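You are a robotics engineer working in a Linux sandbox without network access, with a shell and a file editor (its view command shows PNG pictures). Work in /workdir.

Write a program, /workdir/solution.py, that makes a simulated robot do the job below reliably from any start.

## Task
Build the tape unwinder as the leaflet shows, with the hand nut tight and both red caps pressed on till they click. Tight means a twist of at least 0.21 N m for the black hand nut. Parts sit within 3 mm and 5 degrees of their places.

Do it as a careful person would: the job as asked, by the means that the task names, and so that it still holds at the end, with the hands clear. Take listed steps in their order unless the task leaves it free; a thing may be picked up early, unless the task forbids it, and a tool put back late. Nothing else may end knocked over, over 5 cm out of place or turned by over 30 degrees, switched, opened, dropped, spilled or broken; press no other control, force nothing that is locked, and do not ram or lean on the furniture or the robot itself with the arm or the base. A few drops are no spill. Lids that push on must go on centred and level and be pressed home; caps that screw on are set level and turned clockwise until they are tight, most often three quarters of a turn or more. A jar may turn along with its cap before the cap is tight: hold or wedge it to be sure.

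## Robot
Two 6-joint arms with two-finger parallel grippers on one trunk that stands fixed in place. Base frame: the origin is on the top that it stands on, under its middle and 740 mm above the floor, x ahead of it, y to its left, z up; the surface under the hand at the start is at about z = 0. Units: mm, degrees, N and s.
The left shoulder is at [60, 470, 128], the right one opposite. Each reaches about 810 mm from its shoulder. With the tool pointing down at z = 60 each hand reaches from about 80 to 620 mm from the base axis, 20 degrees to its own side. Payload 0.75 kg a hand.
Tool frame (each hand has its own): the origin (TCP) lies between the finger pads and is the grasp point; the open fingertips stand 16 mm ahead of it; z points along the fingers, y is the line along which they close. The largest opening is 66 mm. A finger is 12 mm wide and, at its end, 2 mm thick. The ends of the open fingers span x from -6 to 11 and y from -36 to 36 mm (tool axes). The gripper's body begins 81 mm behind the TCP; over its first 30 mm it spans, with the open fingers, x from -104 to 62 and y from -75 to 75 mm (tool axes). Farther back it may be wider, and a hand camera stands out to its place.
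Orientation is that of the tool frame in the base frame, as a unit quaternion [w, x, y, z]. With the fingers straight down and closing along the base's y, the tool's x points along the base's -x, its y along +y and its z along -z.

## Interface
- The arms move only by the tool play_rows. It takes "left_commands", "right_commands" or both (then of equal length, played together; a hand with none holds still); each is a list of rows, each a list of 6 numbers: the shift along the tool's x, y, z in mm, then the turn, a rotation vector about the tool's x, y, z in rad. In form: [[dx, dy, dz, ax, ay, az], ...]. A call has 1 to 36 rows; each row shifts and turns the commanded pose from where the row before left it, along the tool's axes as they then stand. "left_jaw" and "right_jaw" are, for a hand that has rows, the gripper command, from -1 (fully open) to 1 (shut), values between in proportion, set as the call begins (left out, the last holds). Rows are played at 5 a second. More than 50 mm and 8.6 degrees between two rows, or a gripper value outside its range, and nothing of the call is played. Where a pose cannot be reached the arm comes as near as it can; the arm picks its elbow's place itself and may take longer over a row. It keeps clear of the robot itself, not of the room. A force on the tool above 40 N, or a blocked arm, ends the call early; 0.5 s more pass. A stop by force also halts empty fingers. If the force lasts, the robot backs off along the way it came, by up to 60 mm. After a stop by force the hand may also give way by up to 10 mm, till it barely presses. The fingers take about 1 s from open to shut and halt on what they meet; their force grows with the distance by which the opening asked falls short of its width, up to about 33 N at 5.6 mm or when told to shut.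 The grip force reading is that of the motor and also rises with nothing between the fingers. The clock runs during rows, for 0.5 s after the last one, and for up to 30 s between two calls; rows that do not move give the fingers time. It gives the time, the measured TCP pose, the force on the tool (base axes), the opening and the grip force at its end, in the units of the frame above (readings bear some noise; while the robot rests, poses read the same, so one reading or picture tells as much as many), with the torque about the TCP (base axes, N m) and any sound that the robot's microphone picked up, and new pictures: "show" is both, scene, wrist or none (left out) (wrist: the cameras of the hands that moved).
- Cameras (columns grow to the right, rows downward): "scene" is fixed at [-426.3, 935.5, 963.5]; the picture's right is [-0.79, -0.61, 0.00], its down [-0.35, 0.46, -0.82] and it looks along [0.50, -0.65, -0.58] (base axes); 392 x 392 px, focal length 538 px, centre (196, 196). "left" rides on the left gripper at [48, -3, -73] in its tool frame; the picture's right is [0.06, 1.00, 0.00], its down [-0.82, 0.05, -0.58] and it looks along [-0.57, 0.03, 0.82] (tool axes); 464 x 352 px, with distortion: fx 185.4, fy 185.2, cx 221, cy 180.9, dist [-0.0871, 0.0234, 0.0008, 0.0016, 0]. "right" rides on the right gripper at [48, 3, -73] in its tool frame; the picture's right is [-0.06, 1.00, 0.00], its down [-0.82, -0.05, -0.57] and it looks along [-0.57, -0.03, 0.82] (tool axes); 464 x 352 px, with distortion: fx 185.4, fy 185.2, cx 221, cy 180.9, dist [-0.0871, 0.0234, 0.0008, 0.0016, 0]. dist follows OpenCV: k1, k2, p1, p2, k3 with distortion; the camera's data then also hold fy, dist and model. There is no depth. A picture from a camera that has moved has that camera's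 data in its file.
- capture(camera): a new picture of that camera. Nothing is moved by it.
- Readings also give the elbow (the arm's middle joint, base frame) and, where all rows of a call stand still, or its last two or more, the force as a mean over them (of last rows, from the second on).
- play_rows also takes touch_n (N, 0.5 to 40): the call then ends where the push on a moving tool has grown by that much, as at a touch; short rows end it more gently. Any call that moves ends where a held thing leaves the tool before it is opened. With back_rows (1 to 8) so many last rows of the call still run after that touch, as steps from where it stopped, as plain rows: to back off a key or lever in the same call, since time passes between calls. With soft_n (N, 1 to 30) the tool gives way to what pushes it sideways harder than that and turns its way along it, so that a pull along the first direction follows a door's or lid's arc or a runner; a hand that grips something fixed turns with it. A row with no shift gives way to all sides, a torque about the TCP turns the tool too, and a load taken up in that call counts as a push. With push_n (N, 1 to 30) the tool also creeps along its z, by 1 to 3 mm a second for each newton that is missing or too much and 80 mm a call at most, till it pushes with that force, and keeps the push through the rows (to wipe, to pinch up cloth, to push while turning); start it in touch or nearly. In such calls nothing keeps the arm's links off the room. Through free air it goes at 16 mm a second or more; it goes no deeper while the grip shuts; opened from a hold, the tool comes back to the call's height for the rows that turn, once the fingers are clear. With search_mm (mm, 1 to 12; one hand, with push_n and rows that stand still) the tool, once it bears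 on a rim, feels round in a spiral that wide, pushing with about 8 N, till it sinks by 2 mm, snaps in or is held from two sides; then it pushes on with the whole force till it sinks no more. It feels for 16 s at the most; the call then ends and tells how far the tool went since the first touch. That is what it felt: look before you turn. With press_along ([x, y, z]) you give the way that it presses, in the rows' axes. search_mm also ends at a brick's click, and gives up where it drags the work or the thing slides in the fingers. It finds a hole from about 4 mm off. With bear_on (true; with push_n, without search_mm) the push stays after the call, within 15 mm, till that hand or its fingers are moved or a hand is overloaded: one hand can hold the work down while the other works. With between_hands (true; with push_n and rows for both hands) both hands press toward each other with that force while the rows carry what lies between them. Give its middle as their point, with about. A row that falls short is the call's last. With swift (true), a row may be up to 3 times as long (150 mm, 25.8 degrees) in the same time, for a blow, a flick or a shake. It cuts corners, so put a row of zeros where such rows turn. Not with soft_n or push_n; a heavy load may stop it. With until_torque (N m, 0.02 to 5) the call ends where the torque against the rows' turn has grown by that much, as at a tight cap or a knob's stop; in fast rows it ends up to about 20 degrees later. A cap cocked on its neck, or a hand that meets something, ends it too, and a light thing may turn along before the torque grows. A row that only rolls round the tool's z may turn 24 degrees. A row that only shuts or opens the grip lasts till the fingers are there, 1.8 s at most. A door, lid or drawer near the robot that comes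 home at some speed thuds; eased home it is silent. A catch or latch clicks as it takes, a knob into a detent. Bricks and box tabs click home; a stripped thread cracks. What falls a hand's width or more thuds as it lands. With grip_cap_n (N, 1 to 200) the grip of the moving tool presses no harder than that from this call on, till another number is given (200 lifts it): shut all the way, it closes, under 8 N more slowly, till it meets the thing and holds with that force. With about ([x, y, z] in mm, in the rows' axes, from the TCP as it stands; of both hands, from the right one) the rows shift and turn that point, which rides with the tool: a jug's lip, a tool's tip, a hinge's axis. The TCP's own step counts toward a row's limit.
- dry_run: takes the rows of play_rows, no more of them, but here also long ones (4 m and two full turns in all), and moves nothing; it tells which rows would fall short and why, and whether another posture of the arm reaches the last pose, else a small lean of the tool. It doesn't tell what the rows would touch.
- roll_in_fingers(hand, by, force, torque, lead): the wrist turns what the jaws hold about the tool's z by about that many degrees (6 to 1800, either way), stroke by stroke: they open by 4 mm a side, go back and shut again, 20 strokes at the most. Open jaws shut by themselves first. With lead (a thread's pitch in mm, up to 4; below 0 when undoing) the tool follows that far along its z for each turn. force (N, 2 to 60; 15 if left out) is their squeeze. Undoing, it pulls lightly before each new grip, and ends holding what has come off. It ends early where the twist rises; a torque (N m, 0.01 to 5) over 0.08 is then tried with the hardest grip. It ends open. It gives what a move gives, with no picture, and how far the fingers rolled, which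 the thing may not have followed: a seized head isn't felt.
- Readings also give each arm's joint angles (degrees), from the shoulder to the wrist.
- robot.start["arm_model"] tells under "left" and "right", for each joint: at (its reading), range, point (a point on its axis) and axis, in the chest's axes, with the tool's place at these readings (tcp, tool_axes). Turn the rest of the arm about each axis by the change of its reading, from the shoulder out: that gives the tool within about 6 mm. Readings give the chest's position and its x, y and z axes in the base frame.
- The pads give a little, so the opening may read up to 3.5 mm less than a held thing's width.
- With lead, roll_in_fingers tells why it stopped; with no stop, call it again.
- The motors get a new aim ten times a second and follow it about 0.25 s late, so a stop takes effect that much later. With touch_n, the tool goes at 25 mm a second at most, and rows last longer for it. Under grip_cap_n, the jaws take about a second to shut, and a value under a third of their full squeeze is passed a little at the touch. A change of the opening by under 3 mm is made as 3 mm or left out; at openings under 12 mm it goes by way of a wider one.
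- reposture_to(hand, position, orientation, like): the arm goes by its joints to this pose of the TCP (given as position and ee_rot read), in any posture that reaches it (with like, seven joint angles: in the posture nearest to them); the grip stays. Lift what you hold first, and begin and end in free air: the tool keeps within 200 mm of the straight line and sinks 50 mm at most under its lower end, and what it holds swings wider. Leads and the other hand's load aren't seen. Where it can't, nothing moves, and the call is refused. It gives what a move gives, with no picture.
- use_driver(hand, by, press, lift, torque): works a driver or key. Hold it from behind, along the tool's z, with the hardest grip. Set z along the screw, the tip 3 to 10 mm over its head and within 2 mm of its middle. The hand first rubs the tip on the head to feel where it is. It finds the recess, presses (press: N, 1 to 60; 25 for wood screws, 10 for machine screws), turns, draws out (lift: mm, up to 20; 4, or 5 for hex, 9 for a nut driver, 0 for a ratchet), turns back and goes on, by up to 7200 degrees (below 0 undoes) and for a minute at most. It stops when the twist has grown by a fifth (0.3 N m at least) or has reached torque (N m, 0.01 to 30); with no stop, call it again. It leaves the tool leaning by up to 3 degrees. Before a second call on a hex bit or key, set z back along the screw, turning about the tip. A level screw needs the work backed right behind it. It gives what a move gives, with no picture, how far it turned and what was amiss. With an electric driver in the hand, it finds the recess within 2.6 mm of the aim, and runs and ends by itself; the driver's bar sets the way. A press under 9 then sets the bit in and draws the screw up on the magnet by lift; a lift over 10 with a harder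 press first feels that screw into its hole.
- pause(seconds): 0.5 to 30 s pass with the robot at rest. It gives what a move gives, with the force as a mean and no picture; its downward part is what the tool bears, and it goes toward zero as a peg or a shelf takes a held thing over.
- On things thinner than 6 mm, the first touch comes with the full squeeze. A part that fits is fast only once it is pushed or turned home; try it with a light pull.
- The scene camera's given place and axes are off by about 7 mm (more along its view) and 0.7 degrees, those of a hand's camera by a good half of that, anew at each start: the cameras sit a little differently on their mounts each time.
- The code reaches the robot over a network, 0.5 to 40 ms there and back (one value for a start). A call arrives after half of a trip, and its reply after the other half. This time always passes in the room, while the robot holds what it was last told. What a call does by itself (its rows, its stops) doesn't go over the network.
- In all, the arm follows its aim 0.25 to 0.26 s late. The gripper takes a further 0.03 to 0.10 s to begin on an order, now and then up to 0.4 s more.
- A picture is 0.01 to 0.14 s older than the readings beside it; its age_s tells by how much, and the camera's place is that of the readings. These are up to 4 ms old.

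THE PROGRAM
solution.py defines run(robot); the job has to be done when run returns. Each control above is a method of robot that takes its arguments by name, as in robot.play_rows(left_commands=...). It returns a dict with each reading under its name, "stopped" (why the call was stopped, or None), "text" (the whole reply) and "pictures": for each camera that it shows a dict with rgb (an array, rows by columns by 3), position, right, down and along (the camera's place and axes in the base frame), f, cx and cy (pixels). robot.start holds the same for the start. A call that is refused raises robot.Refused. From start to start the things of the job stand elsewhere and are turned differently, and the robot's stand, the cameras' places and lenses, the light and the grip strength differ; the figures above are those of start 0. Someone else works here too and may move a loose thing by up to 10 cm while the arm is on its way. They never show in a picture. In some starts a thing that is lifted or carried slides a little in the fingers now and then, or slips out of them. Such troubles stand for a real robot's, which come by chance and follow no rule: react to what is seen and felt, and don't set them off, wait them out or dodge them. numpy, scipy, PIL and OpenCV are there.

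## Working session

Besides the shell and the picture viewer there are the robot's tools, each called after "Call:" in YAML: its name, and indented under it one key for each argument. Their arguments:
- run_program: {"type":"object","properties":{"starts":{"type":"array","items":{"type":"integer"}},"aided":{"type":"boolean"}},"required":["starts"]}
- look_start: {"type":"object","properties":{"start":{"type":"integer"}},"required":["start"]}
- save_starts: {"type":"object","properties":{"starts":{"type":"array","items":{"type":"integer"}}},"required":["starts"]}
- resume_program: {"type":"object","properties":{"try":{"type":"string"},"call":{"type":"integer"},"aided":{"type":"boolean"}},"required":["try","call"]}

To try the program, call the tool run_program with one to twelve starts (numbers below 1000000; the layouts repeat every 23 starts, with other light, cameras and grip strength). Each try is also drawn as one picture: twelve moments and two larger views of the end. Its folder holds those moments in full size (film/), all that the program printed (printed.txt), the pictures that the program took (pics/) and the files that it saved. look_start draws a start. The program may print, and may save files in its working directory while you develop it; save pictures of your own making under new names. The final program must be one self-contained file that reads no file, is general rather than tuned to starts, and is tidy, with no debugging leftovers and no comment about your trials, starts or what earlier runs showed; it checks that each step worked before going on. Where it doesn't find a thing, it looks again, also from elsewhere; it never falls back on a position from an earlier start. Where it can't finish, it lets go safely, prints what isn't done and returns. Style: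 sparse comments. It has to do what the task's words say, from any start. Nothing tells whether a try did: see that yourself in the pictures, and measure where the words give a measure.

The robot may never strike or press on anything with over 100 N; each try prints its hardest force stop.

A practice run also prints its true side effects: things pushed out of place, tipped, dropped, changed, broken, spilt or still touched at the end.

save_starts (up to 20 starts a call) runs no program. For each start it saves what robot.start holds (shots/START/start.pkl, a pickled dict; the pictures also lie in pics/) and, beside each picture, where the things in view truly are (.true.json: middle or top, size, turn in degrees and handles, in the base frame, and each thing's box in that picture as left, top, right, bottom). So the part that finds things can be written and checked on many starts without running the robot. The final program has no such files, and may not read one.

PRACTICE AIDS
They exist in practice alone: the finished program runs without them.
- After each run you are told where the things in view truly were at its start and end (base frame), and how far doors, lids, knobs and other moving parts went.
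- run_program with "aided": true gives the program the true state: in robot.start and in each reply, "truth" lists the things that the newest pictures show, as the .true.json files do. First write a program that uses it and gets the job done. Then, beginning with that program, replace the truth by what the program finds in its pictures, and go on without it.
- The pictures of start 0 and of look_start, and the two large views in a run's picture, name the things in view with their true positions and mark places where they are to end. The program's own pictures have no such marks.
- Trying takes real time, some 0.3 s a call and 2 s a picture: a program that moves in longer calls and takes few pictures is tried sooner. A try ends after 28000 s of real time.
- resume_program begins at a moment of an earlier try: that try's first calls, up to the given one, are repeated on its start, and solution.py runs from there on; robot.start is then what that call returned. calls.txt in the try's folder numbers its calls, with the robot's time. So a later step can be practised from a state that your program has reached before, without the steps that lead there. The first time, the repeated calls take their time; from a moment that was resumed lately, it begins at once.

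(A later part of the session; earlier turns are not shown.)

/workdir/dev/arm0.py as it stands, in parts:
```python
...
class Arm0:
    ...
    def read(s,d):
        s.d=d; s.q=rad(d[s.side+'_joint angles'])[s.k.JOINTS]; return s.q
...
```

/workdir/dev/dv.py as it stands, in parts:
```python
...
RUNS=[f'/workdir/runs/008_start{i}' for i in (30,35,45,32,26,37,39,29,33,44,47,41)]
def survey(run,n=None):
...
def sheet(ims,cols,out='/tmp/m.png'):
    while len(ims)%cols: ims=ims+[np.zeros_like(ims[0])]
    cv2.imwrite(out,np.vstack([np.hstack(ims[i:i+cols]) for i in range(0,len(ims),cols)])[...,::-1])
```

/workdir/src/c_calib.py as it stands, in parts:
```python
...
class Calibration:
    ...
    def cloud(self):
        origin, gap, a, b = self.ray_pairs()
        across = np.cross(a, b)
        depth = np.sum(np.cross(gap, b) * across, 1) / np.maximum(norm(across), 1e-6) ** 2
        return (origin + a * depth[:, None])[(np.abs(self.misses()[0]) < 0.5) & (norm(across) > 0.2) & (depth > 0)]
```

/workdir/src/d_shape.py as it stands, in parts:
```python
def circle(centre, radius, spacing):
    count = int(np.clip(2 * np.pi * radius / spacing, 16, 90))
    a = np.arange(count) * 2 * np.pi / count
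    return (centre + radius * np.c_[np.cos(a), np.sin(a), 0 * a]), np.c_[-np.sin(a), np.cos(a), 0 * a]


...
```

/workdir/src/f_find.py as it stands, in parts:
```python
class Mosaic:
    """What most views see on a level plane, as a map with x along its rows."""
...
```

```bash
cd /workdir && cat src/f_find.py /tmp/t12.py dev/dv.py dev/common.py dev/log0.py dev/say.py dev/an.py
```

```text
class Mosaic:
    """What most views see on a level plane, as a map with x along its rows."""
    STEP = 2.0

    def __init__(self, views, low, high, height):
        x, y = np.meshgrid(*(np.arange(a, b, self.STEP) for a, b in zip(low, high)), indexing="ij")
        self.points = np.stack([x, y, np.full_like(x, height)], -1)
        layers = np.full((len(views) + 1,) + self.points.shape, 255, np.uint8)
        self.count = np.zeros(x.shape, int)
        for view, layer in zip(views, layers):
            near = np.nonzero(norm(self.points - view.p) < 420)
            pixels = view.project(self.points[near])
            clear = sample(view.clear, pixels, cv2.INTER_NEAREST) > 0
            seen = tuple(index[clear] for index in near)
            layer[seen] = sample(view.rgb, pixels[clear])
            self.count[seen] += 1
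        layers.sort(0)
        middles = np.stack([np.maximum(self.count - 1, 0) // 2, self.count // 2])[..., None]
        self.colour = np.take_along_axis(layers, middles, 0).mean(0).astype(np.float32)
        self.lightness = np.log(self.colour.mean(2) + 5)
        self.shares = (self.colour[..., :2] + 1) / (self.colour.sum(2, keepdims=True) + 3)
        self.not_green = np.clip((0.40 - self.shares[..., 1]) / 0.04, 0, 1)

    def offsets(self, reach):
        steps = np.arange(-int(reach / self.STEP), int(reach / self.STEP) + 1) * self.STEP
        return np.stack(np.meshgrid(steps, steps, indexing="ij"), -1)

    def mean(self, feature, window):
        """Around each cell, the mean of a feature over the seen cells of a window."""
        seen, window = (self.count > 0).astype(np.float32), (window / window.sum()).astype(np.float32)
        total, share = (cv2.filter2D(x.astype(np.float32), -1, window, borderType=cv2.BORDER_CONSTANT)
                        for x in (feature * seen, seen))
        return np.where(share > 0.4, total / np.maximum(share, 0.4), np.nan)

    def rectangles(self, plate, yaws, free):
        """The likeliest place and turn of a grey plate on the green bench."""
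        best = []
        for yaw in yaws:
            beyond = np.max(np.abs(self.offsets(norm(plate.high) + 8) @ rot_z(yaw)[:2, :2]) - plate.high[:2], -1)
            worth = (self.mean(self.not_green, (beyond < -1) & (beyond > -13))
                     - self.mean(self.not_green, (beyond > 1) & (beyond < 7)))
            worth = np.nan_to_num(worth) * free
            best.append((worth.max(), self.points.reshape(-1, 3)[worth.argmax()] * [1, 1, 0], yaw))
        return max(best, key=lambda entry: entry[0])

    def candidates(self, kind, free, count):
        """The places that look most like a part of this kind."""
        radius, distance = kind.shape.radius, norm(self.offsets(kind.shape.radius + 10))
        face = (distance < radius - 1) & (distance >= kind.shape.bore * (not kind.shape.blind))
        around = (distance > radius + 3) & (distance < radius + 10)
        likeness = np.exp(-0.5 * (norm(self.shares - kind.colour) / (0.04 if kind.shade else 0.07)) ** 2)
        feature = likeness * (0.15 if kind.shade else 1) + kind.shade * self.lightness
        worth = self.mean(feature, face) - self.mean(feature, around)
        if kind is SPACER:
            # Bare steel may be as light as anything, so its two rims count instead.
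            slope = cv2.Sobel(self.lightness, -1, 0, 1) + 1j * cv2.Sobel(self.lightness, -1, 1, 0)
            lie = slope ** 2 / (np.abs(slope) ** 2 + 0.15 ** 2)
            offsets = self.offsets(radius + 10)
            rims = (np.abs(distance - radius) < 1.5) | (np.abs(distance - kind.shape.bore) < 1.5)
            window = rims * np.exp(2j * np.arctan2(offsets[..., 1], offsets[..., 0])) / rims.sum()
            worth = worth / 2 + sum(cv2.filter2D(part(lie), -1, part(window)) for part in (np.real, np.imag))
        worth = np.nan_to_num(worth * (self.mean(likeness, face) > 0.25)) * free
        places = []
        while len(places) < count and worth.max() > 0.1:
            places.append(self.points.reshape(-1, 3)[worth.argmax()])
            worth[norm(self.points - places[-1]) < radius + 4] = 0
        return places


def views_of(point, views, count):
    return sorted((view for view in views if view.sees(point[None])[0]), key=lambda view: norm(view.p - point))[:count]


def resolve(kind, place, ground, views, others, content=1.0):
    """Tries the ways in which a part can stand, lean or lie; returns the best score and pose."""
    radius, height = kind.shape.radius, kind.shape.height
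    tilts = [0, 9, 18] if radius > 30 else [0, 20, 45, 70, 90] + ([] if kind.reversible else [110, 180])
    tried = []
    for tilt in rad(tilts):
        rise = ground + radius * np.sin(tilt) + height / 2 * abs(np.cos(tilt))
        for yaw in np.linspace(0, 2 * np.pi, 1 if np.sin(tilt) < 0.1 else 6 if tilt < 0.5 else 12, endpoint=False):
            R = rot_z(yaw) @ rot_y(tilt)
            guess = kind.at(np.r_[place[:2], rise] - R[:, 2] * height / 2, R)
            part = guess.fitted(views[:3], [4, 4, 4, 0.2, 0.2, 0.2], others, (6, 4, 3))
            tried.append((part.score(views[:3], others), part))
        if max(score for score, _ in tried) > content:
            break
    tried.sort(key=lambda entry: -entry[0])
    parts = [part.fitted(views, [3, 3, 3, 0.2, 0.2, 0.2], others, (3, 2, 2, 1.5)) for _, part in tried[:4]]
    score, part = max(((part.score(views, others), part) for part in parts), key=lambda entry: entry[0])
    if kind.reversible and part.axis[2] < 0:
        part = part.at(part.p + part.axis * height, part.R @ TOOL_DOWN)
    return score, part
exec(open('/workdir/dev/dv.py').read())
NAMES={'cork brake ring':CORK,'blue flange':BLUE,'film roll':ROLL,'black flange':BLACK,'spacer collar':SPACER,'black hand nut':NUT,'guide roller':ROLLER,'post cap':CAP}
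for run in RUNS[int(sys.argv[1]):int(sys.argv[2])]:
    S,V,C,truth=survey(run); t0=time.time()
    M=Mosaic(V,[0,-700],[700,700],14)
    w,p,yaw=M.rectangles(BASE_PLATE,rad(np.arange(0,180,3)),1)
    b=tget(truth,'unwinder base')[0]; print(run,round(w,2),p-b['centre'],np.degrees(yaw)-b['yaw']-180,round(time.time()-t0,1))
    free=np.ones(M.count.shape,bool)
    for k in range(2):
        w,p,yaw=M.rectangles(KIT_BOARD,rad(np.arange(0,180,3)),free); free&=norm(M.points-p)>200
        b=min([t for t in truth if 'board' in t['name']],key=lambda t:norm(p-t['centre'])); print('  board',round(w,2),p-b['centre'],np.degrees(yaw)-b['yaw']-180,round(time.time()-t0,1))
    Ms={14:M,22:Mosaic(V,[0,-700],[700,700],22),34:Mosaic(V,[0,-700],[700,700],34)}
    for name,kind in NAMES.items():
        M=Ms[{ROLL:34,ROLLER:34,NUT:22,CAP:22}.get(kind,14)]; out=[]
        for pl in M.candidates(kind,1,5):
            T=tget(truth,name); t=min(T,key=lambda t:norm((pl-t['centre'])[:2])); d=norm((pl-t['centre'])[:2])
            t0=time.time(); vs=views_of(pl,V,6); sc,part=resolve(kind,pl,4,vs,[],0.62)
            out.append(f"*{d:.0f} {sc:.2f} e{norm(part.middle-t['centre']):.0f} {angle_between(part.axis,UP):.0f}/{t['tilt']} n{len(vs)} {time.time()-t0:.1f}s" if d<12 else f'({sc:.2f})')
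        print(f'  {name:16s}',' | '.join(out))
import sys,pickle,time,glob,os; sys.path.insert(0,'/workdir/dev')
from an import load
import numpy as np
np.set_printoptions(precision=2,suppress=True,linewidth=200)
for f in sorted(glob.glob('/workdir/src/*.py')): exec(compile(open(f).read(),f,'exec'))
RUNS=[f'/workdir/runs/008_start{i}' for i in (30,35,45,32,26,37,39,29,33,44,47,41)]
def survey(run,n=None):
    L=load(run); s=L[0][2]; S=[Sight(s,h) for h in ('left','right')]; truth={}
    for n_,k,d in L:
        for t in d.get('truth',[]): truth[(t['name'],tuple(np.round(np.array(t['centre'])/10)))]=t
    rep=[d for n_,k,d in L[1:] if d.get('pictures') and all(d[h+'_grip_width']>65 for h in d['pictures'])][:n]
    cf=run+'/cal2.pkl'
    if os.path.exists(cf):
        C=Calibration.__new__(Calibration); C.sights=S
        C.x,C.matches,sm,fg=pickle.load(open(cf,'rb'))
        C.fingers=[]
        for si,m,(rgb,w) in zip(S,sm,fg):
            si.stated_mount=m; C.fingers.append(View(rgb,si.lens)); C.fingers[-1].width=w
        C.views=[]; C.advance(0*C.x)
        C.views=[si.view(r) for si in S for r in rep if si.side in r['pictures']]
    else:
        C=Calibration(S,rep); pickle.dump((C.x,C.matches,[si.stated_mount for si in S],[(f.rgb.astype(np.float32),f.width) for f in C.fingers]),open(cf,'wb'))
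    return S,C.views,C,list(truth.values())
def tget(truth,name): return [t for t in truth if t['name']==name]
def crop(v,centre,size,pts=None,zoom=None,out=300,gamma=0.8):
    c=v.project(np.array(centre,float)); r=max(6,size*v.lens.focal[0]/((centre-v.p)@v.R[:,2])); z=out/2/r
    M=np.array([[-z,0,out/2+z*c[0]],[0,-z,out/2+z*c[1]]])
    im=cv2.warpAffine((255*(v.rgb/255.)**gamma).astype(np.uint8),M,(out,out),flags=cv2.INTER_CUBIC)
    if pts is not None and len(pts):
        for u in v.project(pts): cv2.circle(im,tuple(((M[:,:2]@u+M[:,2])*16).astype(int)),14,(255,0,255),-1,cv2.LINE_AA,4)
    return im
def sheet(ims,cols,out='/tmp/m.png'):
    while len(ims)%cols: ims=ims+[np.zeros_like(ims[0])]
    cv2.imwrite(out,np.vstack([np.hstack(ims[i:i+cols]) for i in range(0,len(ims),cols)])[...,::-1])
import pickle
PLATE_TOP=16
BASE=[Plate(219.4,118.4,0,15.7),Turned([(5.9,0),(5.9,74),(3.6,74),(3.6,94)],foot=(-40,0,16)),Turned([(3.9,0),(3.9,41)],foot=(75,32,16)),Turned([(3.9,0),(3.9,41)],foot=(75,-32,16))]
SH={'cork brake ring':Turned([(23,0),(23,12)],6.4),'blue flange':Turned([(58,0),(58,4),(37.5,4),(37.5,9),(12,9),(12,27)],6.4),'film roll':Turned([(55,0),(55,30)],38),
'black flange':Turned([(37,0),(37,5),(58,5),(58,9),(15,9),(15,25)],6.4),'spacer collar':Turned([(12,0),(12,12)],6.4),'black hand nut':Turned([(14.2,0),(14.2,18)],3.7),
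'guide roller':Turned([(13,0),(13,1.5),(11,1.5),(11,30.5),(13,30.5),(13,32)],4.3),'post cap':Turned([(9,0),(9,13),(6,16)],4,blind=True)}
SURVEY=[(330,20,210,25,25,0),(440,45,190,-45,20,12),(300,65,230,-50,30,-15),(400,68,170,-25,10,15),(450,20,180,50,15,-10),(230,35,170,0,15,10),
 (200,-15,200,0,-8,0),(210,40,200,0,-10,0),(210,92,200,-10,-8,0),(350,80,200,-15,-10,0),(350,45,200,15,-10,0),(340,0,200,-10,-10,0),
 (470,-5,200,0,-5,0),(460,28,200,-15,-5,0),(470,52,200,10,-5,0),(540,60,200,0,12,0)]
def survey_q(k,e):
    r,az,z,yaw,pitch,roll=e; a=k.spin*rad(az)
    return k.solve(np.array([k.shoulder[0]+r*np.cos(a),k.shoulder[1]+r*np.sin(a),z]),tool_frame(a+k.spin*rad(yaw),rad(pitch),rad(roll)))
PARK=(260,0,260,0,0,0)
class Logged:
    def __init__(s,r):
        s.r=r; s.n=0; s.start=r.start; s.Refused=r.Refused; s.f=open('log.pkl','wb'); s.put('start',{},r.start)
    def put(s,n,k,d):
        pickle.dump((n,k,d),s.f); s.f.flush()
    def __getattr__(s,n):
        f=getattr(s.r,n)
        def g(**k):
            d=f(**k); s.n+=1; s.put(n,k,d); return d
        return g
np.set_printoptions(precision=2,suppress=True,linewidth=200)
LOG=open('log.txt','w')
def say(*a): print(*a,file=LOG,flush=True)
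NP=[0]
def snap(v,things,name):
    im=cv2.resize(v.rgb,None,fx=3,fy=3,interpolation=cv2.INTER_CUBIC)
    for t in things:
        for u in v.project(t.outline(v,things)[0]): cv2.circle(im,tuple(((u*3+1)*16).astype(int)),16,(255,0,255),-1,cv2.LINE_AA,4)
import sys; sys.path.insert(0,'/workdir/dev')
from lib0 import *
def load(path):
    f=open(path+'/log.pkl','rb'); out=[]
    while True:
        try: out.append(pickle.load(f))
        except EOFError: break
    return out
IDX=[0,1,3,4,5,6]
def poe(m,q):
    R=np.eye(3); t=np.zeros(3)
    for k,i in enumerate(IDX):
        a=np.array(m['axis'][i]); a/=np.linalg.norm(a); p=np.array(m['point'][i])
        Ri=ex(a*np.radians(q[k]-m['at'][i])); t=t+R@(p-Ri@p); R=R@Ri
    return R@np.array(m['tcp'])+t+[0,0,128], R@np.array(m['tool_axes']).T
def camR(c): return np.array([c['right'],c['down'],c['along']]).T
```

```bash
cd /workdir && cat dev/e7.py dev/e8.py dev/resume.py; ls runs; ls start0/pics runs/012_start0
```

```text
np.set_printoptions(precision=2,suppress=True,linewidth=200)
LOG=open('log.txt','w')
def say(*a): print(*a,file=LOG,flush=True)
NP=[0]
def snap(v,things,name):
    im=cv2.resize(v.rgb,None,fx=3,fy=3,interpolation=cv2.INTER_CUBIC)
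    for t in things:
        for u in v.project(t.outline(v,things)[0]): cv2.circle(im,tuple(((u*3+1)*16).astype(int)),16,(255,0,255),-1,cv2.LINE_AA,4)
    cv2.imwrite(f'v{NP[0]:02d}_{name}.jpg',im[::-1,::-1,::-1]); NP[0]+=1
def run(robot):
    robot=Logged(robot)
    arms=[Arm(robot,s) for s in ('left','right')]; truth={}
    def eat(d):
        for t in d.get('truth',[]): truth[(t['name'],tuple(np.round(np.array(t['centre'])/10)))]=t
    arms[1].travel(survey_q(arms[1].kin,PARK)); reps=[]
    for A in arms:
        for e in SURVEY:
            A.play(A.sweep(A.aim,survey_q(A.kin,e)),look=True); reps.append(A.reply); eat(A.reply)
        A.travel(survey_q(A.kin,PARK))
    C=Calibration([A.sight for A in arms],reps); T=list(truth.values())
    b=[t for t in T if t['name']=='unwinder base'][0]
    base=Thing(BASE,[*b['centre'][:2],0],rot_z(rad(b['yaw'])))
    C.refine(base,[v for v in C.views if v.sees(base.p[None])[0] and norm(v.p-base.p)<450])
    say('base',base.p,b)
    steps=[('cork brake ring',23,2.5,1,16),('blue flange',12,12,1,28),('film roll',8.5,16,1,32),('black flange',15,12,1,57),('spacer collar',12,2.5,1,82),('black hand nut',14.5,4,1,94),
      ('guide roller',13,18,2,16),('guide roller',13,18,3,16),('post cap',9,5,2,48),('post cap',9,5,3,48)]
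    placed=[base]
    for name,gr,tip,pin,seat in steps:
        t=[t for t in T if t['name']==name][0]; T.remove(t); sh=SH[name]; c=np.array(t['centre'])
        target=base.p+base.R@BASE[pin].foot*[1,1,0]; top=BASE[pin].height+PLATE_TOP
        A=min(arms,key=lambda A:max(norm((c-A.kin.shoulder)[:2]),norm((target-A.kin.shoulder)[:2])))
        for B in arms:
            if B is not A: B.travel(survey_q(B.kin,PARK))
        for again in range(3):
            part=Thing([sh],c-UP*sh.height/2,np.eye(3))
            yaw=heading(c-A.kin.shoulder); vs=[]
            for dy,pt in((-40,25),(40,25),(0,0)):
                R=tool_frame(yaw+rad(dy),rad(pt)); q=A.kin.solve(c-R[:,2]*(70+sh.radius*.6)+R[:,0]*-15,R)
                if q is not None: vs.append(A.travel(q,height=120 if vs else 175,opening=66,look=True)); say('  view',[u['centre'] for u in A.reply['truth'] if u['name']==name])
            now=[np.array(u['centre']) for u in A.reply['truth'] if u['name']==name and norm(np.array(u['centre'])-c)<120 and not any(norm(np.array(u['centre'])-o['centre'])<3 for o in T)]
            if not now or min(norm(u-c) for u in now)<3: break
            c=min(now,key=lambda u:norm(u-c)); say('moved to',c)
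        part.fit(vs,[5,5,3,.2,.2,.001],reaches=(10,8,6,4,3,2,2,1.5,1.5)); snap(vs[-1],[part],'see')
        say(name,A.side,t['centre'],t['tilt'],part.middle,angle_between(part.axis,UP))
        off=46.5 if name=='film roll' else 0
        R=frame_along(part.axis)@tool_frame(yaw); grip=part.p+part.axis*(tip+17)+R[:,1]*off-R[:,0]*3
        op=min(66,2*gr+16)
        A.travel(A.kin.solve(grip+part.axis*35,R),height=60,opening=op)
        A.settle(grip+part.axis*20,R,1.0,-part.axis)
        A.shift(grip-A.pose[0]); say('  at grip, miss',(A.pose[0]-grip)@R)
        A.play([],rest=8,opening=0); say('  width',A.width,A.reply[A.side+'_grip_force'],(A.pose[0]-grip)@R)
        p,R=A.pose; hp,hR=(part.p-p)@R,R.T@part.R
        v=A.shift(UP*50,pace=8,look=True); p,R=A.pose
        part.p,part.R=p+R@hp,R@hR
        part.fit([v],[2,2,2,.1,.1,.001],reaches=(8,6,4,3,2,2)); snap(v,[part],'held')
        p,R=v.tool; say('  in hand',hp,hR[:,2],'->',(part.p-p)@R,R.T@part.axis,A.width); hp,hR=(part.p-p)@R,R.T@part.R
        yaw=heading(target-A.kin.shoulder); R=tool_frame(yaw); R=frame_along(R@hR[:,2]).T@R
        hover=target+UP*(top+5)-R@hp
        q=A.kin.solve(hover+UP*15,R)
        if q is None: say('  out of reach'); return
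        A.travel(q); n=robot.n
        A.settle(hover,R,0.4,point=hp); v=A.look(); p,R_=v.tool
        part.p,part.R=p+R_@hp,R_@hR; say('  hover after',robot.n-n,part.p-target,part.axis)
        part.fit([v],[1,1,1,.03,.03,.001],reaches=(4,3,2,2)); snap(v,[part]+placed,'hover'); say('  refit',part.p-target,part.axis)
        def rep(tag):
            p,R=A.pose; say('  ',tag,p+R@hp-target,'aim',(A.kin.pose(A.aim)[0]+R@hp-target),np.array(A.reply[A.side+'_wrist_force']),A.reply['stopped'],A.width,[l for l in A.reply['text'].split('\n') if not l.startswith(('left_','right_','chest','time','left j','right j'))])
        for k in range(40):
            p,R=A.pose; z=(p+R@hp)[2]; za=(A.kin.pose(A.aim)[0]+R@hp)[2]
            if z<seat+0.7 or A.reply[A.side+'_wrist_force'][2]>12: break
            A.shift(-UP*min(8,z-seat+2),pace=2); rep('down')
        v=A.look(); p,R=v.tool; part.p,part.R=p+R@hp,R@hR; snap(v,[part]+placed,'down')
        if 'nut' in name:
            for k in range(6):
                A.note(robot.roll_in_fingers(hand=A.side,by=1080,force=20,torque=0.3,lead=1.25)); A.aim=A.q; rep('roll')
                v=A.look(); snap(v,placed,'roll'); say(A.reply[A.side+'_moment'],[t for t in A.reply['truth'] if t['name'] in(name,'unwinder base')])
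        if 'cap' in name:
            A.play([],rest=4,opening=30); rep('open')
            v=A.shift(UP*25,look=True); say([t for t in A.reply['truth'] if t['name']==name])
            R=tool_frame(yaw); hp=np.array([3,0,17.]); A.play([],rest=6,opening=0)
            A.settle(target+UP*70-R@hp,R,0.7,point=hp); A.shift(-UP*5); rep('touch')
            A.play([],rest=10,push_n=15); rep('push15')
            A.play([],rest=10,push_n=25); rep('push25')
            A.shift(UP*25); rep('up')
        A.play([],rest=4,opening=min(66,2*gr+8)); rep('open')
        v=A.shift(UP*(top+25-A.pose[0][2]),pace=8,look=True)
        part.p,part.R=target+UP*seat,np.eye(3); placed.append(part); snap(v,placed,'after'); say('  truth',[t for t in A.reply['truth'] if t['name']==name])
    for B in arms: B.travel(survey_q(B.kin,PARK))
def run(robot):
    robot=Logged(robot)
    arms,C,base=resumed(robot,'/workdir/runs/012_start0'); A=arms[1]
    target=base.p+base.R@BASE[1].foot*[1,1,0]
    def rep(tag):
        p,R=A.pose; say('  ',tag,p-target,round(np.degrees(A.q[5]),1),'F',np.array(A.reply[A.side+'_wrist_force']),'M',A.reply[A.side+'_moment'],A.reply['stopped'],A.width,[l for l in A.reply['text'].split('\n') if not l.startswith(('left_','right_','chest','time','left j','right j'))],
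          [(t['centre'],t['yaw'],t['tilt']) for t in A.reply.get('truth',[]) if t['name'] in('black hand nut','unwinder base')])
    def spin(deg,per=24,**k):
        n=int(np.ceil(abs(deg)/per)); A.note(robot.play_rows(right_commands=[[0,0,0,0,0,float(rad(deg/n))]]*n+[[0.]*6],**k)); A.aim=A.q
    rep('start'); A.play([],rest=4,opening=42,look=True); rep('open')
    yaw=heading(target-A.kin.shoulder); R=tool_frame(yaw)
    A.shift(UP*15)
    A.settle(target+UP*135,R,0.4); A.shift(UP*(121-A.pose[0][2])); rep('down')
    spin(-150,show='wrist'); rep('back')
    for k in range(9):
        A.play([],rest=4,opening=0,grip_cap_n=12); rep('grip')
        spin(300,until_torque=0.1,show='wrist'); rep('turn')
        stop=A.reply['stopped']
        if stop: break
        A.play([],rest=3,opening=40); 
        spin(-300); rep('back')
    A.play([],rest=4,opening=0,grip_cap_n=200); rep('grip')
    for k in range(30):
        spin(1.5,per=.75,show='wrist'); rep('tight')
        if abs(A.reply['right_moment'][2])>0.6: break
    A.play([],rest=3,opening=40,look=True); rep('open')
def resumed(robot,run):
    f=open(run+'/log.pkl','rb'); L=[]
    while True:
        try: L.append(pickle.load(f))
        except EOFError: break
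    now=robot.start
    class R0: start=L[0][2]
    arms=[Arm(R0,s) for s in ('left','right')]
    C=Calibration([A.sight for A in arms],[d for n,k,d in L[1:] if d.get('pictures')][:32])
    b=[t for n,k,d in L for t in d.get('truth',[]) if t['name']=='unwinder base'][0]
    base=Thing(BASE,[*b['centre'][:2],0],rot_z(rad(b['yaw'])))
    C.refine(base,[v for v in C.views if v.sees(base.p[None])[0] and norm(v.p-base.p)<450])
    for A in arms: A.robot=robot; A.note(now); A.aim=A.q
    return arms,C,base
003_start1
004_start1
005_start4
006_start0
006_start2
007_start2
008_start26
008_start29
008_start30
008_start32
008_start33
008_start35
008_start37
008_start39
008_start41
008_start44
008_start45
008_start47
009_start0
009_start1
010_start0
011_start0
012_start0
013_start0
runs/012_start0:
calls.txt
film
film.png
log.pkl
log.txt
pics
printed.txt
solution.py
v00_see.jpg
v01_held.jpg
v02_hover.jpg
v03_down.jpg
v04_after.jpg
v05_see.jpg
v06_held.jpg
v07_hover.jpg
v08_down.jpg
v09_after.jpg
v10_see.jpg
v11_held.jpg
v12_hover.jpg
v13_down.jpg
v14_after.jpg
v15_see.jpg
v16_held.jpg
v17_hover.jpg
v18_down.jpg
v19_after.jpg
v20_see.jpg
v21_held.jpg
v22_hover.jpg
v23_down.jpg
v24_after.jpg
v25_see.jpg
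v26_held.jpg
v27_hover.jpg
v28_down.jpg
v29_roll.jpg
v30_roll.jpg
v31_roll.jpg
v32_roll.jpg
v33_roll.jpg
v34_roll.jpg
v35_after.jpg
v36_see.jpg
v37_held.jpg
v38_hover.jpg
v39_down.jpg
v40_after.jpg
v41_see.jpg
v42_held.jpg
v43_hover.jpg
v44_down.jpg
v45_after.jpg
v46_see.jpg
v47_held.jpg
v48_hover.jpg
v49_down.jpg
v50_after.jpg
v51_see.jpg
v52_held.jpg
v53_hover.jpg
v54_down.jpg
v55_after.jpg

start0/pics:
000_left.json
000_left.png
000_right.json
000_right.png
000_scene.json
000_scene.png
```

View /workdir/start0/pics/000_scene.png

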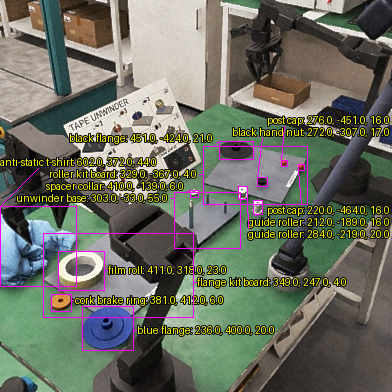

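```bash
cd /workdir && cat > /tmp/t13.py <<'E'
exec(open('/workdir/dev/dv.py').read())
ims=[]
for run in RUNS[:6]:
    S,V,C,truth=survey(run)
    M=Mosaic(V,[-60,-700],[700,700],14)
    im=M.colour.astype(np.uint8)[::-1,::-1].copy()
    cl=C.cloud()
    for p in cl:
        if p[2]>25:
            u=(int(im.shape[1]-1-(p[1]+700)/2),int(im.shape[0]-1-(p[0]+60)/2))
            cv2.circle(im,u,1,(255,0,0) if p[2]>70 else (255,255,0),-1)
    ims.append(im)
sheet(ims,2)
E
python3 /tmp/t13.py
```

```text
(no output)
```

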